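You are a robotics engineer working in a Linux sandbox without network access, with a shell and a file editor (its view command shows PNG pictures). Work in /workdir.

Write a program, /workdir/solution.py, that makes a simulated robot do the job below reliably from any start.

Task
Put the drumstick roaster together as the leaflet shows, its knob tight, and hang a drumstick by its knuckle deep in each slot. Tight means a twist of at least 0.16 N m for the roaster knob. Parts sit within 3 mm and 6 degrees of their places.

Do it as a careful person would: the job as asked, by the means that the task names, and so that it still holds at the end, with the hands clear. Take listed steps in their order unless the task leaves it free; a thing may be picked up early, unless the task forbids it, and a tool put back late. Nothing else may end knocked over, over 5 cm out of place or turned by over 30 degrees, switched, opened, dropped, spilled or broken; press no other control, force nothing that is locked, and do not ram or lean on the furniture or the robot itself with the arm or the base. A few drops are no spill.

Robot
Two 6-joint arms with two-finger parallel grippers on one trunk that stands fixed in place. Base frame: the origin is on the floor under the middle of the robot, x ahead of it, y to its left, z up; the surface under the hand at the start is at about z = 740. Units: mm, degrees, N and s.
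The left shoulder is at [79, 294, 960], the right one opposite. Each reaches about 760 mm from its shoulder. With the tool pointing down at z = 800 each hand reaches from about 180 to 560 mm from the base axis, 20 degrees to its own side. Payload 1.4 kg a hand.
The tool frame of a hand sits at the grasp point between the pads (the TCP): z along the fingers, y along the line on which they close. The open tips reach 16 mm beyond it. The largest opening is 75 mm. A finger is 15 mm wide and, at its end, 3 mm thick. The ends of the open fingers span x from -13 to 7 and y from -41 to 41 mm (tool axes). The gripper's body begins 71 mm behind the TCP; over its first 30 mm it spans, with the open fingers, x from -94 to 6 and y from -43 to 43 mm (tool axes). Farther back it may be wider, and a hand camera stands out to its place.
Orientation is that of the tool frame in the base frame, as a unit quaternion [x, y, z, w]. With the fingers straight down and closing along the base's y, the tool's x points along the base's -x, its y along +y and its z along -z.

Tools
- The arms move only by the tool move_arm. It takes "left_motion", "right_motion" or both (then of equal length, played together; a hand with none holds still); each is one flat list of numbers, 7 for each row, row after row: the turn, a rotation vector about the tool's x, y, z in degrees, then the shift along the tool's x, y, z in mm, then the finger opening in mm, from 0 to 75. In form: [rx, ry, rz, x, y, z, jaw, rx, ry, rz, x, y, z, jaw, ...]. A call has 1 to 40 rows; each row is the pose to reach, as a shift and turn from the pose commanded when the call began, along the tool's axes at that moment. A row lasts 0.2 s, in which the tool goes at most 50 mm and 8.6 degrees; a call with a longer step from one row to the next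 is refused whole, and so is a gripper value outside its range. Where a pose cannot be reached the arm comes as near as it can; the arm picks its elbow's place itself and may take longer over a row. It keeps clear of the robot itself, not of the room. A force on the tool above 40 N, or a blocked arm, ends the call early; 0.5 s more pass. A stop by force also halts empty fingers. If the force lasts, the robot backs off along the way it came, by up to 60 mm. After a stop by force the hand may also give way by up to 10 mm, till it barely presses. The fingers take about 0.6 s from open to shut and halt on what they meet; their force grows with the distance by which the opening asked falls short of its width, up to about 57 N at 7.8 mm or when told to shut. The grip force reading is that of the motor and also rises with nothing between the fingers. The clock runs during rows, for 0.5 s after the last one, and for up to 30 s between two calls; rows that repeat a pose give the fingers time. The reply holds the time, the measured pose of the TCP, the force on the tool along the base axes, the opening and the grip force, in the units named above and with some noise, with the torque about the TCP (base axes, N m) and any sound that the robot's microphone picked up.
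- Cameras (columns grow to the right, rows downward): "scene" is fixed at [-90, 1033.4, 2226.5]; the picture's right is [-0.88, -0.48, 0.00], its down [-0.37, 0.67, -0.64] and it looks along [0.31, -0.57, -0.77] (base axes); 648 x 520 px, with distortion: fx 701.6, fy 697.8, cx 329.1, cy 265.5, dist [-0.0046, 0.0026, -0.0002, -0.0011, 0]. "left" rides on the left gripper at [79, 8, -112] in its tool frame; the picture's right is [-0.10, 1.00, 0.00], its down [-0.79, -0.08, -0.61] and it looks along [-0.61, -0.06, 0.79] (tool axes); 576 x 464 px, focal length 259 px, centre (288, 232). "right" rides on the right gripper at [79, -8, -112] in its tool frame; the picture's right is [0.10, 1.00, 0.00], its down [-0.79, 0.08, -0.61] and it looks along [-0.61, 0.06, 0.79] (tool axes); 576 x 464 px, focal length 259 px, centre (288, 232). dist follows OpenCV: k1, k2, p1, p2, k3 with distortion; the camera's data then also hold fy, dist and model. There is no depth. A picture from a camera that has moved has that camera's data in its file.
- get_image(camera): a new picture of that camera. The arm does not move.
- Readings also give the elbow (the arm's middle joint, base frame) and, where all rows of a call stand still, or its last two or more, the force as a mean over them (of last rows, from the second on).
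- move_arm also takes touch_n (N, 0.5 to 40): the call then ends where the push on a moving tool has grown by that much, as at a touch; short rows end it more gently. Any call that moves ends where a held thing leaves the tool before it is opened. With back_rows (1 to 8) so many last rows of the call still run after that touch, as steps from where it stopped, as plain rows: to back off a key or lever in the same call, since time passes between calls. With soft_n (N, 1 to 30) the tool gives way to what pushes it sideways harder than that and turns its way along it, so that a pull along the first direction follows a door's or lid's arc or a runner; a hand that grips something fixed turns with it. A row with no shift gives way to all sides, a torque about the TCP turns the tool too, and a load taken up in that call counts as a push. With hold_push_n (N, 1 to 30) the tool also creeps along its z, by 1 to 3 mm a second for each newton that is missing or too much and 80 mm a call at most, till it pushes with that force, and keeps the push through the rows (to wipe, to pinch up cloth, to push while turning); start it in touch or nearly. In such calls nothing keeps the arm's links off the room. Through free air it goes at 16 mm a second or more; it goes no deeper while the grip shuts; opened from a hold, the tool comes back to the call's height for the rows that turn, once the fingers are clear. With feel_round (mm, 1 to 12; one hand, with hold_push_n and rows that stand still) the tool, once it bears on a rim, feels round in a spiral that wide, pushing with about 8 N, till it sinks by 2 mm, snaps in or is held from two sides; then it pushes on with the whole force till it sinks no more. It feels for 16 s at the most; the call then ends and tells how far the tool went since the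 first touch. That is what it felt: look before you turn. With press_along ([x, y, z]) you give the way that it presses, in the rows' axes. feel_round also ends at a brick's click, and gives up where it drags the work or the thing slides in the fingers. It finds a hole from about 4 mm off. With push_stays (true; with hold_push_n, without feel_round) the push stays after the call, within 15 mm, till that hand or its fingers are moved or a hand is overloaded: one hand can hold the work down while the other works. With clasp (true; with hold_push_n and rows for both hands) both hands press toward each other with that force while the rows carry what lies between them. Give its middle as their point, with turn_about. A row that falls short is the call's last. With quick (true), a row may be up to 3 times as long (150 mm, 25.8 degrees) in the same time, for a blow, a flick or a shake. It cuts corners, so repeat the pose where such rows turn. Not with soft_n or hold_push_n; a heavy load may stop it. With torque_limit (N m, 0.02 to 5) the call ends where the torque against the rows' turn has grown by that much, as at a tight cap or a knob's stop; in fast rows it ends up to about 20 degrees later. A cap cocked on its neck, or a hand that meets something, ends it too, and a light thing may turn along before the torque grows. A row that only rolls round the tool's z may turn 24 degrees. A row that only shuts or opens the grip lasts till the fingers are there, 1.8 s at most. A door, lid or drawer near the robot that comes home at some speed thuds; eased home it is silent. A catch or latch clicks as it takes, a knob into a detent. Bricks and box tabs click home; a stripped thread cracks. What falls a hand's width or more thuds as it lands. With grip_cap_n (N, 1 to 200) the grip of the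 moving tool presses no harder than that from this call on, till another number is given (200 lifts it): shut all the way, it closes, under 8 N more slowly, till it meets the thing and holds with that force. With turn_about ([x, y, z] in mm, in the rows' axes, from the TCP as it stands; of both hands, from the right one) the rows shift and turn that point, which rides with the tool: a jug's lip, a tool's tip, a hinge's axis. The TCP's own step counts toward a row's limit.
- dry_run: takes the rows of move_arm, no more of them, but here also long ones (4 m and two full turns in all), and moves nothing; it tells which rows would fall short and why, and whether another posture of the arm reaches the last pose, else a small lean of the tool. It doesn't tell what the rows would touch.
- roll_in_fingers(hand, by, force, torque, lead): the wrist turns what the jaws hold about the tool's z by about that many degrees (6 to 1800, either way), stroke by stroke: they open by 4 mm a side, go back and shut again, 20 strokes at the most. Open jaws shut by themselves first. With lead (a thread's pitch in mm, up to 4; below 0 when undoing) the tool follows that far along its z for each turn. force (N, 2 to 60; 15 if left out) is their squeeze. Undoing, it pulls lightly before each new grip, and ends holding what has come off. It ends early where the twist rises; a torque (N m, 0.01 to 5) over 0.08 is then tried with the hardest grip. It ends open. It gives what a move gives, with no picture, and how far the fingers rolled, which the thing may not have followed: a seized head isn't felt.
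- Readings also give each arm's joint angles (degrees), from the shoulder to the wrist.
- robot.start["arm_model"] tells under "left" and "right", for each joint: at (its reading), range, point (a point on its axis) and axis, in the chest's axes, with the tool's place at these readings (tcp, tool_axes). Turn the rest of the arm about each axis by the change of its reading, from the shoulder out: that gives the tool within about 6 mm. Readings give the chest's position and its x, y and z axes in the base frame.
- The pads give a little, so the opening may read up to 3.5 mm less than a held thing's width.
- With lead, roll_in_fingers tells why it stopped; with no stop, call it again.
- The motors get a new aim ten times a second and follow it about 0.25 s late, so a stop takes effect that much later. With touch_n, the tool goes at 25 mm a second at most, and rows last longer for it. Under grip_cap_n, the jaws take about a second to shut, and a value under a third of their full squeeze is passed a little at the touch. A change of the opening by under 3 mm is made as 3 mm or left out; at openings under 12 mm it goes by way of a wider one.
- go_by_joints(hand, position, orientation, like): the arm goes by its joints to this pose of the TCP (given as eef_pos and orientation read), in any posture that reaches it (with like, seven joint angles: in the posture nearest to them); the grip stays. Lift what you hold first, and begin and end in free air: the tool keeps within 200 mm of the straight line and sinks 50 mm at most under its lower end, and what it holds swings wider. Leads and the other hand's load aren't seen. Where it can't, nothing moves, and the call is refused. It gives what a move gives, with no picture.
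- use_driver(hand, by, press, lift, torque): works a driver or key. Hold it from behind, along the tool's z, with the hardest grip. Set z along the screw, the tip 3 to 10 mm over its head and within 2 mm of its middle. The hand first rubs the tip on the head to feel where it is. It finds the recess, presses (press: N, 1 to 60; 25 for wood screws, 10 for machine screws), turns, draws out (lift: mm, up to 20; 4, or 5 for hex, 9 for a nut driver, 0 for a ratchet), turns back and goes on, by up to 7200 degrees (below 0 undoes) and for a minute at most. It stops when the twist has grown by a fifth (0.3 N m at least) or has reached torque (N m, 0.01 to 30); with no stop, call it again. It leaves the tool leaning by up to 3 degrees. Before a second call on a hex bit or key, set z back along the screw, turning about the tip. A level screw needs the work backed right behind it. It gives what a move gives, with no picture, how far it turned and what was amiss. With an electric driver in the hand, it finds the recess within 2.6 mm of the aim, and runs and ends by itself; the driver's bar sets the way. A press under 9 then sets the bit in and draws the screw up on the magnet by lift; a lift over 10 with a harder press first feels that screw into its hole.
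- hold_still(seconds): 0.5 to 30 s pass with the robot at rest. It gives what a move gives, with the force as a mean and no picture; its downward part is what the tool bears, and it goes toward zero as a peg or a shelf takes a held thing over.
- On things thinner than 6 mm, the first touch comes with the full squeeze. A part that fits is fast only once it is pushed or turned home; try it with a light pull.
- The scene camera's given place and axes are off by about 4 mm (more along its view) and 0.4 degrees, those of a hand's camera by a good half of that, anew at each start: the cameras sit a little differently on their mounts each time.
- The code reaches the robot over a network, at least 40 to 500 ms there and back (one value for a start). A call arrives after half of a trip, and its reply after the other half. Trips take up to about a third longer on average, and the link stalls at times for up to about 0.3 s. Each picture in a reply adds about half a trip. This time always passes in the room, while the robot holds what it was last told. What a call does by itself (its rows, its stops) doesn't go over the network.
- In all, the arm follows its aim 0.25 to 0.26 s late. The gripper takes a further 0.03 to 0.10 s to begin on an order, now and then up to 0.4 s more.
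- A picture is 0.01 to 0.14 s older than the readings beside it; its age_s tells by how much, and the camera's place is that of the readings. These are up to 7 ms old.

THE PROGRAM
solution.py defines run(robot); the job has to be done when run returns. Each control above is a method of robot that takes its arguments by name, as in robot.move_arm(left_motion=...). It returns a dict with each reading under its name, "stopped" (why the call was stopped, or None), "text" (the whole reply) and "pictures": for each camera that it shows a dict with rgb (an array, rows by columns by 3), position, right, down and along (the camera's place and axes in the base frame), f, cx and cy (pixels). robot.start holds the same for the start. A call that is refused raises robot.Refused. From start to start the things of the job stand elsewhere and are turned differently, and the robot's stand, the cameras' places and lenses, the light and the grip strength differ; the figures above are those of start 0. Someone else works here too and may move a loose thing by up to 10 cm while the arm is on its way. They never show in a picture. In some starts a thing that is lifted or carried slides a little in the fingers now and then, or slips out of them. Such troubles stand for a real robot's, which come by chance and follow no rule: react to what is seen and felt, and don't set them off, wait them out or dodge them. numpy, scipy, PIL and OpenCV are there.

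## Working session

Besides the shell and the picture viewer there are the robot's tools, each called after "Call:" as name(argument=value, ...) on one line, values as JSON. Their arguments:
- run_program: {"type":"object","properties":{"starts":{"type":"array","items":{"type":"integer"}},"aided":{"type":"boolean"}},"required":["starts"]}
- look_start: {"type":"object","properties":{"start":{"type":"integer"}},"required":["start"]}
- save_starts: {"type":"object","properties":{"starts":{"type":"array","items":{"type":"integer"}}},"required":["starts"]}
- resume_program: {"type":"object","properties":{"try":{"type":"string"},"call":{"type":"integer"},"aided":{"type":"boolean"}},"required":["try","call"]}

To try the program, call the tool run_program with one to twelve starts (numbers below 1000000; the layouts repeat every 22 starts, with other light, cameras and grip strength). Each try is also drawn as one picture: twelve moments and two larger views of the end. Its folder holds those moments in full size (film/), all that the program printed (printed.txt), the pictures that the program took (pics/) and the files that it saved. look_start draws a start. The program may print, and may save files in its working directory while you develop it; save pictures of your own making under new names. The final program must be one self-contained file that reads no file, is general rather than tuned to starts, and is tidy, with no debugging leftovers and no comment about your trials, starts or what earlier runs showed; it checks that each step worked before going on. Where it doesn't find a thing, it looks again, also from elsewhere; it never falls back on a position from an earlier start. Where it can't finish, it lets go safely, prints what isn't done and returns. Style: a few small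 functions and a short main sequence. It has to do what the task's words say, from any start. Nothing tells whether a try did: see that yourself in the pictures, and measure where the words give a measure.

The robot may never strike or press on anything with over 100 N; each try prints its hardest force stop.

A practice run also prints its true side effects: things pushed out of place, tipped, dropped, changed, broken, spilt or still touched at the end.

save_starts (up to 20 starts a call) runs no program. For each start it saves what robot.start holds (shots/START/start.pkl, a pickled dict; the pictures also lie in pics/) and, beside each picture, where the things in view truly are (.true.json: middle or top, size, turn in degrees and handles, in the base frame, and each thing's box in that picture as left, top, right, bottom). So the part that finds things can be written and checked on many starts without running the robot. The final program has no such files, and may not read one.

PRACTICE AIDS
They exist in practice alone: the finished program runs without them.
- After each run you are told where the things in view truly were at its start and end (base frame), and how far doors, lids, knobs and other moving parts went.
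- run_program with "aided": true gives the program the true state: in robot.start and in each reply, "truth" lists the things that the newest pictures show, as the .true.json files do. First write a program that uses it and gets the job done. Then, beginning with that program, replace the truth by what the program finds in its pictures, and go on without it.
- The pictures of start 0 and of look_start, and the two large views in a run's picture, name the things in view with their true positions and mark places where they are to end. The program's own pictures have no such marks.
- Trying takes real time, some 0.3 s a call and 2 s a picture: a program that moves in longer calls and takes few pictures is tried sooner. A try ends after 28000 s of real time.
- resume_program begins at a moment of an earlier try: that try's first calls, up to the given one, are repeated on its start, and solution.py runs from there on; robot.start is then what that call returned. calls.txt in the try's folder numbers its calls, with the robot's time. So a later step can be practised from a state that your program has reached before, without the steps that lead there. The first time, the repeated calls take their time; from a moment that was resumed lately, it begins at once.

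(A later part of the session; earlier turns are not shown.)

```bash
cd /workdir; cat src/e_view.py src/f_fit.py
```

```text
# ---------------------------------------------------------------- pictures

TINTS = np.float32([(1, 0), (-1, -1), (0, 1)])


class View:
    """A hand camera's picture and the pose that it was taken from."""

    def __init__(self, picture, chain, angles, swing, opening, load=0):
        self.rgb, self.focal = picture["rgb"], picture["f"]
        self.centre = np.array([picture["cx"], picture["cy"]]) - 0.5
        self.chain, self.angles, self.load, self.gripper = chain, angles, load, gripper(opening)
        self.slack = np.r_[-SWING_PLAY * swing, np.zeros(5)]
        self.spread = VIEW_SPREAD
        self.from_readings()

    def from_readings(self):
        self.true_angles = self.angles + self.chain.bend(self.angles, self.load) + self.slack
        self.pose = self.chain.camera(self.chain.forward(self.true_angles)[0])

    @property
    def eye(self):
        return self.pose[:3, 3]

    @property
    def hand(self):
        return Body(self.gripper, self.pose @ inverse(self.chain.camera(np.eye(4))))

    def project(self, points):
        local = (points - self.eye) @ self.pose[:3, :3]
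        return local[..., :2] / np.maximum(local[..., 2:], 1e-3) * self.focal + self.centre

    def rays(self, pixels):
        return unit(np.c_[(pixels - self.centre) / self.focal, np.ones(len(pixels))]) @ self.pose[:3, :3].T

    def slopes(self, points):
        """How the points' pixels change as the points move."""
        local = (points - self.eye) @ self.pose[:3, :3]
        flat = np.concatenate([np.tile(np.eye(2), (len(local), 1, 1)), -local[:, :2, None] / local[:, 2:, None]], 2)
        return flat @ self.pose[:3, :3].T * (self.focal / local[:, 2, None, None])

    def inside(self, pixels, margin=3):
        return ((pixels > margin) & (pixels < np.array(self.rgb.shape[1::-1]) - 1 - margin)).all(-1)

    def free_mask(self):
        """The pixels that the hand doesn't cover."""
        mask, hand = np.ones(self.rgb.shape[:2], np.uint8), self.hand
        for solid in hand.shape.solids:
            corners = apply(hand.pose, np.maximum(solid.corners, (-999, -999, -140)))
            cv2.fillConvexPoly(mask, cv2.convexHull(np.int32(np.clip(self.project(corners), -4000, 4000))), 0)
        return cv2.erode(mask, np.ones((9, 9)), borderValue=0)

    def logs(self):
        return cv2.GaussianBlur(np.log(self.rgb.astype(np.float32) + 14), (0, 0), 0.6)

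    def table_tint(self):
        tints = self.logs[::2, ::2] @ TINTS
        green = (tints < -0.1).all(2) & (abs(tints[..., 0] - tints[..., 1]) < 0.25)
        return np.float32(np.median(tints[green], axis=0) if green.sum() > 500 else (-0.3, -0.3))

    def tints(self, logs):
        """The redness and blueness of colours, as compared with the green table."""
        return np.moveaxis(logs @ TINTS - self.table_tint, -1, 0)

    def field(self):
        """For each pixel: its edge's strength along the doubled direction, whether it is free, stands out, and is meat."""
        channels = self.logs @ np.float32([(1 / 3, 0.35, 0.2), (1 / 3, -0.35, 0.2), (1 / 3, 0, -0.4)])
        dx, dy = (cv2.Sobel(channels, cv2.CV_32F, k, 1 - k, scale=1 / 8) for k in (1, 0))
        xx, yy, xy = (cv2.GaussianBlur((a * b).sum(2), (0, 0), 1.2) for a, b in ((dx, dx), (dy, dy), (dx, dy)))
        free, power = self.free_mask(), xx + yy + 0.025 ** 2
        red, blue = self.tints(cv2.GaussianBlur(self.logs, (0, 0), 1))
        odd = cv2.dilate(np.uint8((red > 0.15) | (power > 0.04 ** 2)), np.ones((7, 7)))
        meat = (red > 0.45) & (red - blue > 0.4)
        return np.float32(np.dstack([(xx - yy) / power, 2 * xy / power, 1 + 0 * xx, odd, meat]) * free[..., None])


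def lookup(image, pixels):
    """The image's values at pixels of any layout."""
    flat = np.float32(pixels).reshape(-1, 2)
    padded = np.resize(flat, (len(flat) // 1024 + 1, 1024, 2))
    values = cv2.remap(image, padded, None, cv2.INTER_LINEAR, borderMode=cv2.BORDER_REPLICATE)
    return values.reshape(-1, *image.shape[2:])[:len(flat)].reshape(pixels.shape[:-1] + image.shape[2:])


def twist_slopes(slopes, arms):
    """Slopes by a point's shift, widened to slopes by a shift and turn about a centre `arms` away."""
    return np.concatenate([slopes, -slopes @ cross_matrix(arms) * RAD], -1)


# ---------------------------------------------------------------- self-calibration

def find_features(view):
    sift = cv2.SIFT_create(contrastThreshold=0.012, enable_precise_upscale=True)
    keys, words = sift.detectAndCompute(cv2.cvtColor(view.rgb, cv2.COLOR_RGB2GRAY), view.free_mask())
    pixels = np.array([key.pt for key in keys]).reshape(-1, 2)
    words = np.zeros((0, 128), np.float32) if words is None else words
    return pixels, np.sqrt(words / words.sum(1, keepdims=True)), np.array([key.size for key in keys])


def match_features(views, features, tolerance):
    """Index pairs of features that look alike and whose rays pass within the tolerance (radians)."""
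    firsts = np.cumsum([0] + [len(f[0]) for f in features])
    for i, j in itertools.combinations(range(len(views)), 2):
        if norm(views[i].eye - views[j].eye) < 15 or min(len(features[k][0]) for k in (i, j)) < 10:
            continue
        rays, others = (views[k].rays(features[k][0]) for k in (i, j))
        apart = abs(unit(np.cross(rays, views[j].eye - views[i].eye)) @ others.T)
        alike = features[i][1] @ features[j][1].T * (apart < max(tolerance, 0.03))
        rows, best = np.arange(len(rays)), alike.argmax(1)
        second, first = np.partition(alike, -2, axis=1)[:, -2:].T
        good = (alike.argmax(0)[best] == rows) & (1 - first < 0.55 * (1 - second)) & (first > 0.9)
        rows = rows[good & (apart[rows, best] < tolerance)]
        if tolerance > 0.03 and len(rows) > 10:
            flat = [(features[k][0][r] - views[k].centre) / views[k].focal for k, r in ((i, rows), (j, best[rows]))]
            agree = cv2.findEssentialMat(*flat, np.eye(3), cv2.RANSAC, 0.999, 1 / views[i].focal)[1]
            rows = rows[:0] if agree is None else rows[agree.ravel() > 0]
        if len(rows) > 10:
            yield np.c_[firsts[i] + rows, firsts[j] + best[rows]]


def find_landmarks(views, features, tolerance):
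    """Points seen in several views: their places, and view, point, pixel and spread of each sighting."""
    pairs = np.vstack([np.zeros((0, 2), int), *match_features(views, features, tolerance)])
    view = np.repeat(np.arange(len(views)), [len(f[0]) for f in features])
    pixels, sizes = (np.concatenate([f[k] for f in features]) for k in (0, 2))
    point = connected_components(coo_matrix((np.ones(len(pairs)), pairs.T), (len(view),) * 2), False)[1]
    eyes = np.array([v.eye for v in views])[view]
    rays = np.vstack([v.rays(f[0]) for v, f in zip(views, features)])
    across = np.eye(3) - rays[:, :, None] * rays[:, None]
    places = np.linalg.solve(sum_by(point, across) + 1e-9 * np.eye(3), sum_by(point, across @ eyes[:, :, None]))[..., 0]
    depth = ((places[point] - eyes) * rays).sum(1)
    astray = (depth < 150) | (norm(unit(places[point] - eyes) - rays, axis=1) > 2 * tolerance)
    good = (np.bincount(point) >= 3) & (np.bincount(point, astray) == 0)
    keep = good[point]
    return places[good], view[keep], np.cumsum(good)[point[keep]] - 1, pixels[keep], 0.2 + 0.04 * sizes[keep]


def sum_by(index, values, count=None):
    sums = np.zeros((count or index.max() + 1,) + values.shape[1:])
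    np.add.at(sums, index, values)
    return sums


def camera_slopes(view):
    """How the camera shifts and turns with each of the arm's errors."""
    by_joint = view.chain.slopes(view.true_angles, view.eye)
    terms = view.chain.error_terms(view.angles, view.load)
    return np.hstack([by_joint * term for term in terms] + [block_diag(*[view.pose[:3, :3]] * 2)])


def adjust(views, chains, landmarks, blur):
    """Bundle adjustment of the arms' errors, a small own error of each view, and the landmarks."""
    places, view, point, pixels, spread = landmarks
    count, size = len(views), len(ARM_ERRORS)
    spreads = np.concatenate([chain.spreads for chain in chains] + [view.spread for view in views])
    own = np.zeros((count, 6))
    for step in range(10):
        gaps, slopes = np.zeros((len(view), 2, 1)), np.zeros((len(view), 2, 6))
        mixing = np.hstack([np.zeros((6 * count, size * len(chains))), np.eye(6 * count)])
        for k, v in enumerate(views):
            v.from_readings()
            v.pose, seen, first = moved(v.pose, own[k, :3], own[k, 3:]), places[point[view == k]], size * chains.index(v.chain)
            gaps[view == k, :, 0] = v.project(seen) - pixels[view == k]
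            slopes[view == k] = -twist_slopes(v.slopes(seen), seen - v.eye)
            mixing[6 * k:6 * k + 6, first:first + size] = camera_slopes(v)
        scale = 2 * spread + blur * 0.5 ** step
        weighted = slopes.transpose(0, 2, 1) / (spread ** 2 * (1 + (gaps ** 2).sum((1, 2)) / scale ** 2))[:, None, None]
        blocks, pulls = weighted @ slopes, weighted @ gaps
        loose = np.linalg.inv(sum_by(point, blocks[:, :3, :3]) + 1e-7 * np.eye(3))
        links = sum_by(point * count + view, -blocks[:, :, :3], len(places) * count).reshape(len(places), -1, 3)
        point_pulls = sum_by(point, -pulls[:, :3])
        stiff = block_diag(*sum_by(view, blocks, count)) - np.tensordot(links @ loose, links, ([0, 2], [0, 2]))
        pull = sum_by(view, pulls, count).ravel() - (links @ loose @ point_pulls).sum(0).ravel()
        state = np.concatenate([chain.errors - chain.expected for chain in chains] + [own.ravel()])
        change = -np.linalg.solve(mixing.T @ stiff @ mixing + np.diag(spreads ** -2.0), mixing.T @ pull + state / spreads ** 2)
        places -= (loose @ (point_pulls + (mixing @ change @ links)[..., None]))[..., 0]
        own += change[size * len(chains):].reshape(-1, 6)
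        for k, chain in enumerate(chains):
            chain.errors += change[size * k:size * k + size]


def calibrate(views):
    """Work out the arms' errors from overlapping pictures; gives the landmarks."""
    features, chains = [find_features(view) for view in views], list(dict.fromkeys(v.chain for v in views))
    for tolerance in (0.15, 0.02, 0.006):
        landmarks = find_landmarks(views, features, tolerance)
        if len(landmarks[0]) < 30:
            break
        adjust(views, chains, landmarks, 100 * tolerance)
    return landmarks[0]


# ---------------------------------------------------------------- fitting shapes to pictures

VIEW_SPREAD = np.repeat([0.5, 0.1], 3)
HUES = np.array([(0.75, 0, -0.75), (0.85, 0, -0.6), (0.9, -0.9, 0), (0.65, 0.2, -0.15)])   # how meat, and last bone, stand out
DICE = np.random.default_rng(1)


class Trace:
    """The edges that a view should show of a body, and the contrast found across each."""
    STEP = 0.5

    def __init__(self, view, body, scenery, reach):
        points, directions = body.edges(view.eye, max(1.5, 3 * norm(view.eye - body.middle) / view.focal))
        keep = view.inside(view.project(points))
        if body.shape.name != "fingers":
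            keep[keep] = in_sight(points[keep], view.eye, [body, view.hand] + [b for b in scenery if b is not body])
        self.view, self.points = view, points[keep]
        self.pixels, slopes = view.project(self.points), view.slopes(self.points)
        along = unit((slopes @ directions[keep, :, None])[..., 0])
        self.normals = along[:, ::-1] * (1, -1)
        across = self.normals[:, None] @ slopes
        self.by_body = twist_slopes(across, self.points - body.place)[:, 0]
        self.by_view = -twist_slopes(across, self.points - view.eye)[:, 0]
        self.offsets = np.arange(-reach, reach + 0.1, self.STEP)
        wider = np.arange(-reach - 0.5, reach + 0.6, self.STEP)[:, None]
        strip = self.pixels[:, None] + wider * self.normals[:, None]
        colours = sum(lookup(view.logs, strip + shift * along[:, None]) for shift in (-1.3, 0, 1.3)) / 3
        change = colours[:, 2:] - colours[:, :-2]
        if body.shape is DRUMSTICK:
            inward = np.subtract(*(body.distance(self.points + k * unit(across[:, 0])) for k in (-1.5, 1.5)))
            rises = change @ HUES.T * np.sign(inward)[:, None, None]
            rises[(self.points - body.place) @ body.pose[:3, 2] < 86, :, -1] = 0
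            self.contrast, self.leeway, self.weight = rises.max(2, initial=0), max(1.1, 0.8 * view.focal / norm(view.eye - body.middle)), 0.05
        else:
            off_table = maximum_filter(view.tints(colours[:, 1:-1])[0], (1, 9)) if len(colours) else 0
            self.contrast = np.hypot(change.mean(2), 0.7 * change.std(2)) * np.clip(off_table / 0.1 - 0.4, 0.1, 1)
            self.leeway, self.weight = 0.7, 1
        self.strength = self.contrast ** 2 / (self.contrast ** 2 + 0.035 ** 2)

    def nearest(self, expected, width):
        """The offset and the strength of the best edge near each expected offset."""
        inner, rows = self.contrast[:, 1:-1], np.arange(len(self.contrast))
        peaks = (inner >= self.contrast[:, :-2]) & (inner > self.contrast[:, 2:])
        worth = peaks * np.sqrt(inner) * np.exp(-0.5 * ((self.offsets[1:-1] - expected[:, None]) / width) ** 2)
        best = worth.argmax(1) + 1
        before, top, after = (self.contrast[rows, best + k] for k in (-1, 0, 1))
        fine = np.clip((after - before) / np.maximum(4 * top - 2 * (before + after), 1e-6), -0.5, 0.5)
        return self.offsets[best] + fine * self.STEP, self.strength[rows, best] * peaks.any(1)

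    def support(self):
        """For each point, how well an edge in the picture bears it out."""
        offset, strength = self.nearest(np.zeros(len(self.points)), 1)
        return strength * np.exp(-0.5 * (offset / self.leeway) ** 2)


def search(body, views, scenery, spread):
    """Move the body, within the spread (a 6 x 6 root), to where its edges meet the most contrast."""
    nearest = min(norm(v.eye - body.middle) / v.focal for v in views)
    wander = norm(spread[:3], 2) + norm(spread[3:], 2) * RAD * body.shape.reach
    traces = [Trace(v, body, scenery, int(np.clip(2.5 * wander / nearest, 4, 40))) for v in views]
    slopes = np.vstack([t.by_body for t in traces]) @ spread / Trace.STEP
    if len(slopes) < 10:
        return
    some = DICE.permutation(len(slopes))[:400]
    strength, slopes = np.vstack([np.sqrt(t.strength * np.minimum(t.contrast / 0.15, 1)) for t in traces])[some], slopes[some]
    width, size = strength.shape[1], max(np.median(norm(slopes, axis=1)), 1)
    tries = np.vstack([np.zeros(6), DICE.normal(size=(3000, 6)) * 1.2])
    for blur in np.geomspace(max(size / 4, 1.5), 1, 5):
        table = gaussian_filter1d(strength, blur) - 0.7 * gaussian_filter1d(strength, 4 * blur + 4)
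        table[:, [0, -1]] = 0
        index = np.clip(np.float32(tries) @ np.float32(slopes.T) + width / 2, 0, width - 1).astype(np.int32)
        scores = table.ravel()[index + np.arange(len(slopes)) * width].mean(1) - 0.002 * (tries ** 2).sum(1)
        best = tries[np.argsort(-scores)[:30]]
        shape = np.linalg.cholesky(np.linalg.inv(slopes.T @ slopes / len(slopes) / blur ** 2 + 4 * np.eye(6)))
        tries = np.vstack([best, np.repeat(best, 40, 0) + 0.6 * DICE.normal(size=(1200, 6)) @ shape.T])
    change = spread @ best[0]
    body.pose = moved(body.pose, change[:3], change[3:])


def refine(bodies, views, scenery, priors):
    """Fit the bodies, and a small own error of each view, to the edges nearest to them."""
    origins, count = [v.pose for v in views], len(bodies)
    things, means = [*bodies, *views], [mean for mean, _ in priors] + origins
    trust = block_diag(*[np.linalg.inv(root @ root.T) for _, root in priors], *[np.diag(v.spread ** -2.0) for v in views])
    for widths in ((2, 1.6, 1.3), (1.2, 1, 0.9, 0.8)):
        traces, slopes = [], []
        for (i, body), (j, view) in itertools.product(enumerate(bodies), enumerate(views, count)):
            traces.append(Trace(view, body, scenery + bodies, 5))
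            slopes.append(np.zeros((len(traces[-1].points), 6 * len(things))))
            slopes[-1][:, 6 * i:6 * i + 6], slopes[-1][:, 6 * j:6 * j + 6] = traces[-1].by_body, traces[-1].by_view
        state = np.concatenate([difference(mean, thing.pose) for mean, thing in zip(means, things)])
        change, stacked = np.zeros(len(state)), np.vstack(slopes)
        worth = np.concatenate([np.full(len(t.points), t.weight) for t in traces])
        for width in widths:
            offsets, strengths = np.hstack([t.nearest(s @ change, width) for t, s in zip(traces, slopes)])
            weights = worth * strengths / (1 + ((offsets - stacked @ change) / (0.5 * width)) ** 2) ** 2
            stiffness = stacked.T * weights @ stacked + trust
            change = np.linalg.solve(stiffness, stacked.T * weights @ offsets - trust @ state)
        for thing, step in zip(things, change.reshape(-1, 6)):
            thing.pose = moved(thing.pose, step[:3], step[3:])
    doubt = np.linalg.inv(stiffness)
    for i, body in enumerate(bodies):
        support = np.concatenate([Trace(v, body, scenery + bodies, 3).support() for v in views])
        body.support, body.shown = support.sum() / (len(support) + 10), len(support)
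        body.doubt = doubt[6 * i:6 * i + 6, 6 * i:6 * i + 6]
    for view, origin in zip(views, origins):
        view.fitted, view.pose = view.pose, origin


def calibrate_mount(views):
    """Work out where a camera sits on its hand, from the fingers in its pictures."""
    chain, shifts = views[0].chain, []
    for view in views:
        hand, root = view.hand, np.diag([1.9, 1.9, 1.9, 0.1, 0.1, 0.1])
        fingers = Body(Shape("fingers", 60, 16, *hand.shape.solids[:4], bottom=-50), hand.pose)
        search(fingers, [view], [], root)
        refine([fingers], [view], [], [(hand.pose, root)])
        seen = inverse(fingers.pose) @ view.fitted
        shifts.append((inverse(chain.mount) @ seen)[:3, 3])
    chain.errors[18:21] = chain.expected[18:21] = np.median(shifts, axis=0)
    chain.spreads[18:21] = 0.4
```

```bash
cd /workdir; cat src/g_arm.py src/h_cell.py
```

```text
# ---------------------------------------------------------------- an arm

OPEN = 75
FRICTION = np.array([0.2, 0.8, 0.6, 0.42, 0.32, 0.27])   # by how much a joint must be overcommanded to start it
DROOP = np.array([0, -0.08, -0.22, 0.08, 0.08, 0])
SOFTNESS = np.array([0.7, 0.7, 0.7, 5, 5, 5])            # how far it yields to each N m


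class Arm:
    """Moves an arm to true poses, making up for its errors and for the friction in its joints."""

    def __init__(self, robot, side):
        self.robot, self.side, self.chain = robot, side, Chain(robot.start, side)
        self.outward = np.sign(self.chain.base[1])
        self.command, self.opening = read_pose(robot.start, side), OPEN
        self.droop, self.drag = DROOP, np.zeros(6)
        self.held, self.hold, self.load = None, None, 0
        self.note(robot.start)

    @property
    def angles(self):
        return self.read + self.chain.bend(self.read, self.load) - np.eye(6)[0] * SWING_PLAY * self.drag

    @property
    def tool(self):
        return self.chain.forward(self.angles)[0]

    @property
    def hand(self):
        return Body(gripper(self.width), self.tool)

    def note(self, reply):
        self.read = self.chain.from_read(read_pose(reply, self.side))
        self.width, self.force = reply[self.side + "_grip_width"], np.array(reply[self.side + "_wrist_force"])
        self.torque = np.array(reply[self.side + "_torque"])
        if self.held:
            self.held.pose = self.tool @ self.hold

    def send(self, commands, **options):
        """Play commanded poses, one to a row, or to more rows where the step is too long."""
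        pairs = list(zip([self.command, *commands], commands))
        counts = [int(max(norm(difference(*pair).reshape(2, 3), axis=1) / (49, 8.4))) + 1 for pair in pairs]
        commands = np.vstack([between(*pair, np.arange(1, count + 1) / count) for pair, count in zip(pairs, counts)])
        for first in range(0, len(commands), 40):
            steps = inverse(self.command) @ commands[first:first + 40]
            rows = np.c_[turn_vector(steps), steps[:, :3, 3], np.full(len(steps), self.opening)]
            reply = self.robot.move_arm(**{self.side + "_motion": rows.round(4).ravel().tolist()}, **options)
            self.note(reply)
            if reply["stopped"] or "out of reach" in reply["text"]:
                log('STOP', reply["stopped"], [l for l in reply["text"].split("\n") if "out of reach" in l])
                self.anchor(bool(reply["stopped"]))
                raise Trouble(f"the {self.side} arm was stopped: {reply['stopped'] or 'out of reach'}")
            self.command = commands[first:first + 40][-1]

    def anchor(self, done):
        """Make the pose that the arm has the commanded one, after a call that ended somewhere on its way."""
        self.command = self.chain.as_read(self.read)
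        if not done:
            with contextlib.suppress(self.robot.Refused):
                self.note(self.robot.go_by_joints(hand=self.side, position=self.command[:3, 3].tolist(),
                                                  orientation=Rotation.from_matrix(self.command[:3, :3]).as_quat().tolist()))

    def command_for(self, angles):
        """The joint angles to command, friction aside, for these true ones."""
        carried = self.chain.error_terms(angles, self.load)[1] - self.chain.error_terms(angles, 0)[1] if self.load else 0
        return angles - self.chain.bend(angles - self.chain.errors[:6], self.load) + self.droop - SOFTNESS * carried

    def play(self, path, **options):
        """Go through true joint angles, one set to a row."""
        commands, last = [], self.angles
        for angles in path:
            self.drag = np.where(abs(angles - last) > 0.015, np.sign(angles - last), self.drag)
            last = np.where(abs(angles - last) > 0.015, angles, last)
            commands.append(self.command_for(angles) + (0.6 * FRICTION + np.eye(6)[0] * SWING_PLAY) * self.drag)
        self.send(self.chain.as_read(np.clip(commands + commands[-1:], *LIMITS.T)), **options)

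    def shiver(self, path, sizes, **options):
        """Go through true joint angles with a shiver of these sizes, which frees the joints of their friction."""
        shiver = np.outer(sizes * (-1.0) ** np.arange(len(sizes)), FRICTION * (1, 1, -1, 1, 1, 1))
        commands = np.array([self.command_for(angles) for angles in path]) + shiver
        self.drag = np.zeros(6)
        self.send(self.chain.as_read(np.clip(commands, *LIMITS.T)), **options)

    def follow(self, corners, pace=30, **options):
        """Go by way of these joint angles, at `pace` mm a row, easing in and out."""
        corners = np.vstack([self.angles, corners])
        fine = np.vstack([np.linspace(a, b, 12, endpoint=False) for a, b in zip(corners, corners[1:])] + [corners[-1]])
        tools = self.chain.forward(fine)[0]
        turns = norm(turn_vector(inverse(tools[:-1]) @ tools[1:]), axis=1)
        way = np.r_[0, np.cumsum(np.maximum(norm(np.diff(tools[:, :3, 3], axis=0), axis=1) / pace, turns / min(6, pace / 2)) + 1e-6)]
        count = int(way[-1] + min(way[-1], 2)) + 1
        steps = np.minimum(np.minimum(np.arange(count, 0, -1), np.arange(1, count + 1)), 3)
        marks = np.cumsum(steps) / steps.sum() * way[-1]
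        self.play(np.array([np.interp(marks, way, column) for column in fine.T]).T, **options)

    def solve(self, tools):
        angles = self.chain.solve(tools)
        if np.min(joint_room(angles - self.chain.errors[:6])) < 0.5:
            raise Trouble(f"a pose is beyond the {self.side} arm's reach")
        return angles

    def slide(self, *tools, pace=12, **options):
        """Go through these poses of the tool in straight lines."""
        stops = [self.tool, *tools]
        self.follow(self.solve(np.vstack([between(a, b, np.arange(1, 7) / 6) for a, b in zip(stops, stops[1:])])), pace, **options)

    def settle(self, tool, size=4, within=(1, 2), tries=3):
        """Go to a pose nearby, till the tool is within so much of it sideways and in height."""
        angles, sizes = self.solve(tool), np.r_[np.geomspace(size, 1, int(2.3 * size)), 0]
        if norm(difference(self.tool, tool)) > 7:
            self.slide(tool)
        for _ in range(tries):
            self.shiver([angles] * len(sizes), sizes)
            gap = difference(self.tool, tool)
            if norm(gap[:2]) < within[0] and abs(gap[2]) < within[1]:
                break
            self.droop = self.droop + 0.75 * (angles - self.angles)

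    def grip(self, opening, force=200):
        self.opening = opening
        self.send(self.command[None], grip_cap_n=force)

    def look(self):
        picture = self.robot.get_image(camera=self.side)["pictures"][self.side]
        self.read = self.chain.from_read(picture_pose(picture) @ inverse(self.chain.mount))
        if self.held:
            self.held.pose = self.tool @ self.hold
        return View(picture, self.chain, self.read, self.drag[0], self.width, self.load)

    def balls(self, angles, opening=None, coarse=False):
        """Centres and radii of balls that outline the arm, for each set of joint angles."""
        tools, joints, axes = self.chain.forward(angles)
        hand = COARSE_HAND if coarse else hand_balls(self.width if opening is None else opening)
        links = np.concatenate([np.linspace(joints[:, k], joints[:, k + 1], 6, axis=1) for k in (1, 2, 3)]
                               + [joints[:, 4:5] + 45 * axes[:, 4:5]], 1)[:, 3:]
        return np.concatenate([apply(tools, hand[:, :3]), links], 1), np.r_[hand[:, 3], np.full(links.shape[1], 42)]


# ---------------------------------------------------------------- the work place

def gaps_to(bodies, centres, radii, most=40, table=True):
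    """The least gap between the balls and the bodies or the table, for each set of centres."""
    gaps = np.minimum(centres[..., 2] - TABLE * table - radii, most)
    radii = np.broadcast_to(radii, gaps.shape)
    for body in bodies:
        near = ((centres - body.middle) ** 2).sum(-1) < (body.shape.reach + most + radii) ** 2
        if near.any():
            gaps[near] = np.minimum(gaps[near], body.distance(centres[near]) - radii[near])
    return gaps.min(-1)


def shortened(way, clear):
    """The corners of a way after its first, without those that can be cut."""
    if len(way) < 2:
        return way[:0]
    skip = next(k for k in range(len(way) - 1, 0, -1) if k == 1 or clear(way[0], way[k]))
    return np.vstack([way[skip], shortened(way[skip:], clear)])


class Cell:
    """The two arms and what is known of the things around them."""

    def __init__(self, robot):
        self.arms = self.left, self.right = Arm(robot, "left"), Arm(robot, "right")
        self.things, self.built, self.hung, self.scan = [], [], {}, None

    def other(self, arm):
        return self.left if arm is self.right else self.right

    def all(self, shape):
        return [thing for thing in self.things if thing.shape is shape]

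    def scenery(self, *but):
        return [thing for thing in self.things if thing not in but]

    def room(self, arm, angles, opening=None, but=()):
        """How far the arm stays from the things, for each set of joint angles."""
        return gaps_to(self.scenery(*but) + [TRUNK], *arm.balls(angles, opening))

    def apart(self, arm, angles, others=()):
        """How far the arm stays from the other one, as that stands and at these joint angles of its own."""
        other = self.other(arm)
        (centres, radii), (balls, widths) = arm.balls(angles, coarse=True), other.balls(np.array([other.angles, *others]), coarse=True)
        return np.min([(norm(centres[:, :, None] - b, axis=-1) - radii[:, None] - widths).min((1, 2)) for b in balls], axis=0) - 15

    def clearance(self, arm, angles):
        """How far the arm, with what it carries, stays from the things and the other arm."""
        gaps, other = [self.room(arm, angles, but=[arm.held]), self.apart(arm, angles)], self.other(arm)
        if arm.held:
            skin = apply(arm.chain.forward(angles)[0] @ arm.hold, arm.held.shape.skin)
            gaps.append(gaps_to(self.scenery(arm.held) + [TRUNK, other.hand], skin, 0))
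        return np.min(gaps, axis=0)

    def route(self, arm, goal, margin=18):
        """Joint angles to go by, so as to reach the goal clear of everything."""
        ends = np.array([arm.angles, goal])
        end_tools, end_gaps = arm.chain.forward(ends)[0], self.clearance(arm, ends)

        def clear(first, second):
            angles = np.linspace(first, second, int(abs(second - first).max() / 1.5) + 2)
            gone = norm(arm.chain.forward(angles)[0][:, None, :3, 3] - end_tools[:, :3, 3], axis=-1)
            return np.all(self.clearance(arm, angles) >= np.minimum(margin, (end_gaps - 1 + 0.15 * gone).min(1)))

        if clear(*ends):
            return ends[1:]
        for count, stray in ((300, 0), (800, 4), (1600, 10)):
            shares = DICE.choice([0, 1, 0.25, 0.5, 0.75], count, p=[0.3, 0.3, 0.1, 0.2, 0.1])[:, None]
            tools = arm.chain.forward(ends[0] + shares * (ends[1] - ends[0]))[0]
            shifts = (DICE.normal(size=(count, 3)) * (60, 60, 50) + (-25, 0, 70)) * DICE.uniform(0.3, 1.8 + stray / 10, (count, 1))
            nodes = arm.chain.solve(moved(tools, shifts)) + stray * DICE.normal(size=(count, 6)) * DICE.uniform(size=(count, 1))
            nodes = nodes[joint_room(nodes - arm.chain.errors[:6]) > 3]
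            nodes = np.vstack([ends, nodes[self.clearance(arm, nodes) > margin + 3]])
            costs, checked = (((nodes[:, None] - nodes) * (1.5, 1.5, 1.5, 0.7, 0.5, 0.4)) ** 2).sum(-1) + 50, set()
            for _ in range(count // 8):
                before, order = dijkstra(costs, indices=0, return_predecessors=True)[1], [1]
                while before[order[0]] >= 0:
                    order.insert(0, before[order[0]])
                if order[0] != 0:
                    break
                for a, b in zip(order, order[1:]):
                    if (a, b) not in checked and not clear(nodes[a], nodes[b]):
                        costs[a, b] = costs[b, a] = 0
                        break
                    checked.add((a, b))
                else:
                    return shortened(nodes[order], clear)
        raise Trouble(f"there is no clear way for the {arm.side} arm")

    def go(self, arm, tool, pace=30):
        """Bring the tool to a pose; the other arm makes way if need be."""
        goal, other = arm.solve(tool), self.other(arm)
        if not other.held and self.apart(arm, np.linspace(arm.angles, goal, 10)[1:]).min() < 15:
            other.follow(self.route(other, other.solve(parked(other))))
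        arm.follow(self.route(arm, goal), pace)


def station(arm, swing, radius, height, pitch, yaw=0, roll=0):
    """A pose of the tool about the arm's shoulder; angles count outward."""
    swing, yaw, roll = arm.outward * np.array([swing, yaw, roll])
    return pose(arm.chain.base * (1, 1, 0) + radius * level(swing) + (TABLE + height) * UP, aim(pitch, swing + yaw, roll))


def parked(arm):
    return station(arm, 40, 300, 260, 20)
```

```bash
cd /workdir; cat src/i_find.py src/j_grip.py
```

```text
# ---------------------------------------------------------------- finding things

def template(shape, sector):
    """Some points and directions of the edges that show from a sector round the shape."""
    if sector not in shape.templates:
        body, eye = Body(shape, np.eye(4)), shape.middle + aim(*np.multiply(sector, 15))[:, 2] * (350 + shape.reach)
        points, directions = body.edges(eye, max(3, shape.reach / 15))
        seen = np.flatnonzero(in_sight(points, eye, [body]))
        seen = seen[np.linspace(0, len(seen) - 1, min(len(seen), 64)).astype(int)]
        shape.templates[sector] = points[seen], directions[seen]
    return shape.templates[sector]


def match_template(shape, rest, spots, view):
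    """For the shape, resting so, at each spot: the summed edge strength and the share of it in view."""
    middles = spots + apply(rest, shape.middle)
    toward = unit(view.eye - middles) @ rest[:3, :3]
    sectors = np.c_[np.arccos(-toward[:, 2]) / RAD, heading(toward.T)] / 15
    sectors[:, 1] *= np.isin(sectors[:, 0].round(), (0, 12), invert=True)
    sectors, sums = sectors.round().astype(int) @ (100, 1) + 50, np.zeros((len(spots), 2))
    live = view.inside(view.project(middles), -shape.reach / 3) & (norm(view.eye - middles, axis=1) < 620 + shape.reach)
    for sector in np.unique(sectors[live]):
        rows = np.flatnonzero(live & (sectors == sector))
        points, directions = template(shape, (sector // 100, sector % 100 - 50))
        points, directions = apply(rest, points), directions @ rest[:3, :3].T
        along = unit((view.slopes(points + spots[rows].mean(0)) @ directions[..., None])[..., 0])
        doubled = np.c_[along[:, 1] ** 2 - along[:, 0] ** 2, -2 * along[:, 0] * along[:, 1]]
        local = np.float32((spots[rows] - view.eye) @ view.pose[:3, :3])[:, None] + np.float32(points @ view.pose[:3, :3])
        found = lookup(view.field, local[..., :2] * (view.focal / np.maximum(local[..., 2:], 1)) + np.float32(view.centre))
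        sums[rows] = np.c_[found[..., :2].reshape(len(rows), -1) @ np.float32(doubled).ravel(), found[..., 2].sum(1)] / len(points)
    return sums * (400 / np.maximum(norm(view.eye - middles, axis=1), 300))[:, None] ** 2


def best_views(views, body, count=5):
    shown = [v for v in views if lookup(v.field, v.project(apply(body.pose, body.shape.skin)))[:, 2].mean() > 0.5]
    return sorted(shown, key=lambda v: norm(v.eye - body.middle))[:count]


def own_spread(body, aside, up, lean, twist):
    """The spread of a pose that may be off sideways and in height, and turned across and about the body's axis."""
    about_middle = np.block([[np.eye(3), cross_matrix(body.middle - body.place) * RAD], [np.zeros((3, 3)), np.eye(3)]])
    return about_middle @ block_diag(np.diag([aside, aside, up]), body.pose[:3, :3] * (lean, lean, twist))


def fit(body, views, scenery, spread):
    """Fit a body to the pictures, near the pose that it has; `spread` tells how far that may be off."""
    spread, start = own_spread(body, *spread) if np.ndim(spread) == 1 else spread, body.pose
    body.support = 0
    if views:
        search(body, views, scenery, spread)
        search(body, views, scenery, spread / 3)
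        refine([body], views, scenery, [(start, spread)])
    return body


def locate(cell, body, views, spread, beside=()):
    """Fit a body near the pose that it has, or else farther off, and check that it is there."""
    start, fits = body.pose, []
    for scale in (1, 2.5, 5):
        if max([guess.support for guess in fits], default=0) < 0.55:
            fits.append(fit(Body(body.shape, start), views, cell.scenery(body) + list(beside), scale * own_spread(body, *spread)))
            fits[-1].support -= 0.015 * (scale - 1)
    best = max(fits, key=lambda guess: guess.support)
    log('locate', body.shape.name, [round(float(f.support), 2) for f in fits], best.shown, difference(start, best.pose)); snap('locate', views, [best], cell, but=[body])
    check(best)
    body.pose, body.support = best.pose, best.support
    tell(body)


def standing(period=1, step=1, height=0):
    return pose(UP * height, spin(np.arange(0, period, step)))


def lying(foot, top, length, step, period=360):
    """Poses of a thing on its side, with its axis this high at its foot and its top."""
    axes = aim(90 + np.arcsin((top - foot) / length) / RAD, np.arange(0, period, step), 180)
    return pose(UP * foot - axes[:, :, 2] * (length / 2, length / 2, 0), axes)


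def overturned(shape, period=1, step=1):
    return pose(UP * shape.height, spin(np.arange(0, period, step)) @ turn((180, 0, 0)))


# How each thing usually rests, and how else it may.
RESTS = {PAN: [standing(180, 20)],
         WHEEL: [standing(90, 5, 12), standing(90, 5), overturned(WHEEL, 45, 5)],
         DRUMSTICK: [lying(29, 14, 122, 10)],
         TRAY: [standing(180, 3)],
         LEAFLET: [standing(360, 4)[np.r_[-8:9]]],
         HOLDER: [standing(90, 8)],
         KNOB: [standing(), overturned(KNOB), lying(18.6, 18.6, 26, 15)],
         TUBE: [standing(), lying(15.5, 15.5, 70, 8, 180)],
         CUP: [standing(), overturned(CUP), lying(28, 28, 32, 12)],
         LID: [standing(), overturned(LID), lying(22, 7.5, 21, 12)],
         POST: [standing(90, 18), standing(90, 18, 8), lying(18, 7, 181, 4)]}


class Scan:
    """Pictures of the whole table, with maps of where things stand out from it."""
    LOW, SIZE, STEP = np.array([180, -880]), (250, 510), 3

    def __init__(self, views):
        self.views, self.maps = views, {}
        self.cells = np.indices(self.SIZE).reshape(2, -1).T
        self.spots = np.c_[self.LOW + self.STEP * self.cells, np.full(len(self.cells), TABLE)]
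        self.bare = cv2.morphologyEx(np.uint8(self.share(0, 3) < 0.4), cv2.MORPH_OPEN, np.ones((7, 7))) > 0
        self.top = Outline(cv2.boxPoints(cv2.minAreaRect(np.float32(self.spots[self.bare.ravel(), :2]))))

    def share(self, height, channel):
        """For each spot, at this height: the share of the views in which that channel of the field is set."""
        key = 4 * round(height / 4), channel
        if key not in self.maps:
            free, marked = sum(lookup(v.field, v.project(self.spots + UP * key[0]))[:, [2, channel]] for v in self.views).T
            self.maps[key] = np.where(free > 0.5, marked / np.maximum(free, 0.5), np.nan).reshape(self.SIZE)
        return self.maps[key]

    def clear_of(self, bodies):
        """A map of the spots that these bodies don't cover."""
        clear = np.ones(self.SIZE, np.uint8)
        for body in bodies:
            cells = (apply(body.pose, body.shape.skin)[:, :2] - self.LOW) / self.STEP
            hull = cv2.convexHull(np.int32(cells[:, ::-1]))
            cv2.polylines(cv2.fillConvexPoly(clear, hull, 0), [hull], True, 0, 3)
        return clear > 0

    def at(self, image, points):
        cells = ((points[..., :2] - self.LOW) / self.STEP).round().astype(int)
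        return image[tuple(np.clip(cells, 0, np.subtract(self.SIZE, 1)).T)].T

    def candidates(self, shape, rests, area, count):
        """The poses in the area at which the shape best matches the pictures, each well apart from the others."""
        stride, found = 1 if shape.radius < 40 and shape is not DRUMSTICK else 2, []
        spots = self.spots[(self.cells % stride == 0).all(1) & area.ravel() & (self.top.distance(self.spots[:, :2]) < 0)]
        shares = {DRUMSTICK: (0.15, 0.35, 0.55), LEAFLET: (0.05,)}.get(shape, (0.15, 0.5, 0.95))
        for rest in rests:
            busy = spots
            for point in apply(rest, np.outer(shares, UP * shape.height)):
                busy = busy[self.at(area & (self.share(point[2], 4 if shape is DRUMSTICK else 3) > 0.55), busy + point)]
            strength, shown = sum(match_template(shape, rest, busy, v) for v in self.views).T
            scores = strength / (shown + 0.2)
            found += [(scores[k], moved(rest, busy[k])) for k in np.argsort(-scores)[:150]]
        poses, middles = [], np.zeros((0, 6))
        for _, where in sorted(found, key=lambda f: -f[0]):
            ends = apply(where, [(0, 0, 0), UP * shape.height]).ravel()
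            if len(poses) < count and np.all(norm(middles - ends, axis=1) > 0.3 * shape.reach + 6):
                poses.append(where)
                middles = np.vstack([middles, ends])
        return poses

    def find(self, shape, rests, area, known, count):
        """Bodies of this shape, fitted to the pictures."""
        poses, flat = self.candidates(shape, rests, area, count), 5 < tilt(rests[0]) < 175
        rolls = (0, 30, 60) if flat and shape is POST else (0,)
        bodies = [Body(shape, where @ pose(axes=spin(roll))) for where in poses for roll in rolls]
        for body in bodies:
            lean = 3 if flat else 2 if shape is WHEEL else 0.4
            fit(body, best_views(self.views, body), known, (4, 5 if shape is PAN else 2.5, lean, 2 if shape in (TRAY, LEAFLET, WHEEL) else 7))
        return bodies


STATIONS = np.array([(48, 300, 250, 8, 0, 0), (42, 380, 260, 32, -35, 0), (22, 250, 270, 0, 0, -30), (12, 370, 250, 30, 30, 10),
                     (-8, 270, 250, 4, 0, 30), (-12, 380, 270, 36, -25, -15), (-38, 300, 250, 6, 0, -15),
                     (-42, 400, 250, 30, 30, 10), (-48, 420, 280, 40, -10, 25)])
UNSEEN = Body(Shape("unseen", 1000, 190, block((230, -900, 0), (900, 900, 185))), pose(TABLE * UP))


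def survey(cell, swing=0):
    """Pictures of the whole table, from well above it."""
    known, views = cell.things, []
    for arm in cell.arms:
        cell.go(arm, parked(arm))
    cell.things = known + [UNSEEN]
    try:
        for arm in cell.arms:
            for where in STATIONS[2 if arm is cell.left else 0:]:
                cell.go(arm, station(arm, where[0] + swing, *where[1:]))
                views.append(arm.look())
            cell.go(arm, parked(arm))
    finally:
        cell.things = known
    return views


def take_stock(cell, scan, shapes):
    """Look in the scan for those of these things that aren't known: first on the bare table, then on other things."""
    for shape in shapes:
        missing, found = (SLOTS if shape is DRUMSTICK else 1) - len(cell.all(shape)), []
        small = [body for body in cell.things if body.shape.radius < 40]
        areas = [scan.clear_of([b for b in cell.things if b.shape is not TRAY or shape is not DRUMSTICK]), scan.clear_of(small)]
        if shape is TRAY and cell.all(DRUMSTICK):
            middle = np.median([body.middle for body in cell.all(DRUMSTICK)], axis=0)
            areas.insert(0, (norm(scan.spots - middle, axis=1) < 60).reshape(scan.SIZE))
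        for area, rests in itertools.product(areas, RESTS[shape]):
            if sum(body.support > (0.42 if shape.radius > 100 else 0.5) for body in found) < missing:
                found = distinct(found + scan.find(shape, rests, area, cell.things, 1 + 2 * missing))
        cell.things += [body for body in found if body.support > 0.42][:missing]


def distinct(bodies):
    """The bodies, the best borne out first, without those that are another one over again."""
    kept = []
    for body in sorted(bodies, key=lambda body: -body.support):
        if all(norm(body.middle - other.middle) > body.shape.radius for other in kept):
            kept.append(body)
    return kept


def level_frame(cell, views):
    """Shift and tilt the arms' frame so that the things found stand on the table's top."""
    feet = np.array([b.place for b in cell.things if b.shape in (PAN, HOLDER, TRAY, CUP, LID, TUBE, KNOB) and tilt(b.pose) < 5])
    middle = feet.mean(0)
    terms, heights, weights = np.c_[feet[:, :2] - middle[:2], np.ones(len(feet))], feet[:, 2] - TABLE, np.ones(len(feet))
    for _ in range(5):
        plane = np.linalg.solve(terms.T * weights @ terms + np.diag([100 ** 2, 100 ** 2, 0]), terms.T * weights @ heights)
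        weights = 1 / (1 + (heights - terms @ plane) ** 2)
    change = pose(middle - UP * plane[2], turn(np.array([-plane[1], plane[0], 0]) / RAD)) @ pose(-middle)
    for body in cell.things:
        body.pose = change @ body.pose
    for arm in cell.arms:
        arm.chain.frame = change @ arm.chain.frame
    for view in views:
        view.from_readings()


def get_bearings(cell):
    """Calibrate the arms and find the things on the table."""
    views = survey(cell)
    for arm in cell.arms:
        calibrate_mount([view for view in views if view.chain is arm.chain])
    calibrate(views)
    for shapes in ([PAN], RESTS):
        take_stock(cell, Scan(views), shapes)
        level_frame(cell, views)
    cell.scan, cell.built = Scan(views), cell.all(PAN)
    cell.things += [Body(REST, pose((*wheel.place[:2], TABLE))) for wheel in cell.all(WHEEL) if wheel.place[2] > TABLE + 5]


# ---------------------------------------------------------------- choosing grips

# For each part: in how many ways round it may be gripped, its width there, and the heights at which to grip it.
GRIPS = {PAN: (1, 5, ()), POST: (4, 14.7, (105, 125, 145)), CUP: (24, 56, (16, 21)), LID: (24, 34, (18.5, 20.5)),
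         TUBE: (24, 31, (35, 52)), WHEEL: (4, 31.7, (14, 16.5)), KNOB: (24, 37.2, (14,)),
         DRUMSTICK: (72, 44, (32,))}
PAD = 8      # how far beyond the TCP a part touches the pads
BACK = 60    # how far back the hand comes from


def ajar(shape):
    """The opening with which the fingers pass round a part."""
    return min(GRIPS[shape][1] + {LID: 16, PAN: 16, DRUMSTICK: 12}.get(shape, 22), OPEN)


@functools.cache
def grips(shape):
    """Poses of the tool in the part's frame, by kind of grip and by the way round."""
    ways, width, heights = GRIPS[shape]
    pitches = np.arange(-172.5, 181, 7.5)
    if shape is DRUMSTICK:
        pitches = pitches[abs(abs(pitches) - 97.5) < 16]
    axes = aim(pitches[:, None], np.arange(ways) * 360 / ways)
    tools = np.vstack([pose(UP * height - PAD * axes[..., 2], axes) for height in heights])
    balls = hand_balls(width + 4)
    gaps = [(shape.distance(apply(tool, balls[:, :3])) - balls[:, 3]) for tool in tools[:, 0]]
    return tools[[gap.min() > 1.2 and gap[balls[:, 3] > 0].min() > 4 for gap in gaps]]


def grip_costs(cell, arm, body, tools, rise):
    """What speaks against each pose of the tool, for a hand that leaves it both backward and upward."""
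    stops = arm.chain.solve(np.stack([tools, tools @ pose(-BACK * UP), moved(tools, rise * UP)]))
    joints, costs = joint_room(stops - arm.chain.errors[:6]).min(0), np.full(tools.shape[:-2], np.inf)
    good = (joints > 3) & (tools[..., 2, 2] < 0.1)
    if good.any():
        gaps = cell.room(arm, stops[:2, good].reshape(-1, 6), ajar(body.shape), [body]).reshape(2, -1).min(0)
        stretch = np.exp((-stops[..., good, 2].min(0) - 60) / 8)
        lean = 1 + tools[good][:, 2, 2] + 0.5 * (stops[0, good, 5] / 90) ** 2
        costs[good] = np.where(gaps > 3, 8 / joints[good] + 8 / np.maximum(gaps, 3) + stretch + lean, np.inf)
    return costs


def best_grips(cell, body, where, rise=30, drops=(0,)):
    """For each arm and kind of grip on the body at this pose: the least cost, and the tool's pose for it."""
    tools = np.concatenate([moved(where @ grips(body.shape), drop * UP) for drop in drops], 1)
    drop = np.repeat(drops, GRIPS[body.shape][0])
    costs = np.array([grip_costs(cell, arm, body, tools, (rise - drop)[:, None]) + drop / 40 for arm in cell.arms])
    return costs.min(2), tools[np.arange(len(tools)), costs.argmin(2)]


def best_way(cell, arm, goal, rise, drops=(0,)):
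    """The pose, as good as the goal or right above it, to which the arm can best bring what it holds."""
    ways = GRIPS[arm.held.shape][0]
    poses = np.array([moved(goal @ pose(axes=spin(np.arange(ways) * 360 / ways)), drop * UP) for drop in drops])
    drop = np.array(drops)[:, None]
    costs = grip_costs(cell, arm, arm.held, poses @ inverse(arm.hold), (rise - drop)[..., None]) + drop / 40
    if costs.min() == np.inf:
        raise Trouble(f"the {arm.held.shape.name} can't be brought to its place as it is held")
    return poses.reshape(-1, 4, 4)[costs.argmin()]


def free_spots(cell, body, count=3):
    """Bare spots within easy reach, where there is the most room."""
    spots = cell.scan.spots[(cell.scan.cells % 5 == 0).all(1)]
    room = np.minimum(gaps_to(cell.scenery(body), spots[:, None] + UP * 10, 0, 130, table=False), -2 * cell.scan.top.distance(spots[:, :2]))
    worth = room - 0.4 * np.min([abs(norm(spots[:, :2] - arm.chain.base[:2], axis=1) - 370) for arm in cell.arms], axis=0)
    for _ in range(count):
        yield spots[worth.argmax()]
        worth[norm(spots - spots[worth.argmax()], axis=1) < 120] = -np.inf


def stopovers(cell, body):
    """Poses in which the body could be put down, so as to be gripped anew."""
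    shape = body.shape
    rests = [rests[::max(1, len(rests) // 10)] for rests in RESTS[shape] if tilt(rests[0]) < 175]
    rests = np.vstack(rests[shape is WHEEL:][::2 if shape is POST else 1])
    poses = [moved(rest, spot) for spot in free_spots(cell, body) for rest in rests]
    return [where for where in poses if gaps_to(cell.scenery(body), apply(where, shape.skin), 0, table=False) > 15]


def plan(cell, body, there):
    """The arm and the tool's pose for gripping the body, and a stopover if that grip won't do for the goal.

    `there` holds what each arm and kind of grip cost at the goal."""
    here, tools = best_grips(cell, body, body.pose)
    costs, stopover = here + there, None
    if costs.min() > 10:
        poses = stopovers(cell, body)
        stops = np.array([best_grips(cell, body, where)[0] for where in poses] + [np.full(here.shape, np.inf)])
        onward = (stops + there).min((1, 2))
        onward = np.minimum(onward, ((stops[:, None] + stops).min((2, 3)) + onward).min(1) + 3)
        ways = here + stops + onward[:, None, None] + 3
        if ways.min() < costs.min():
            best = ways.min((1, 2)).argmin()
            costs, stopover = ways[best], poses[best]
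    if costs.min() == np.inf:
        raise Trouble(f"no grip will do for the {body.shape.name}")
    side, kind = np.unravel_index(costs.argmin(), costs.shape)
    plan.cost = costs.min()
    return cell.arms[side], tools[side, kind], stopover
```

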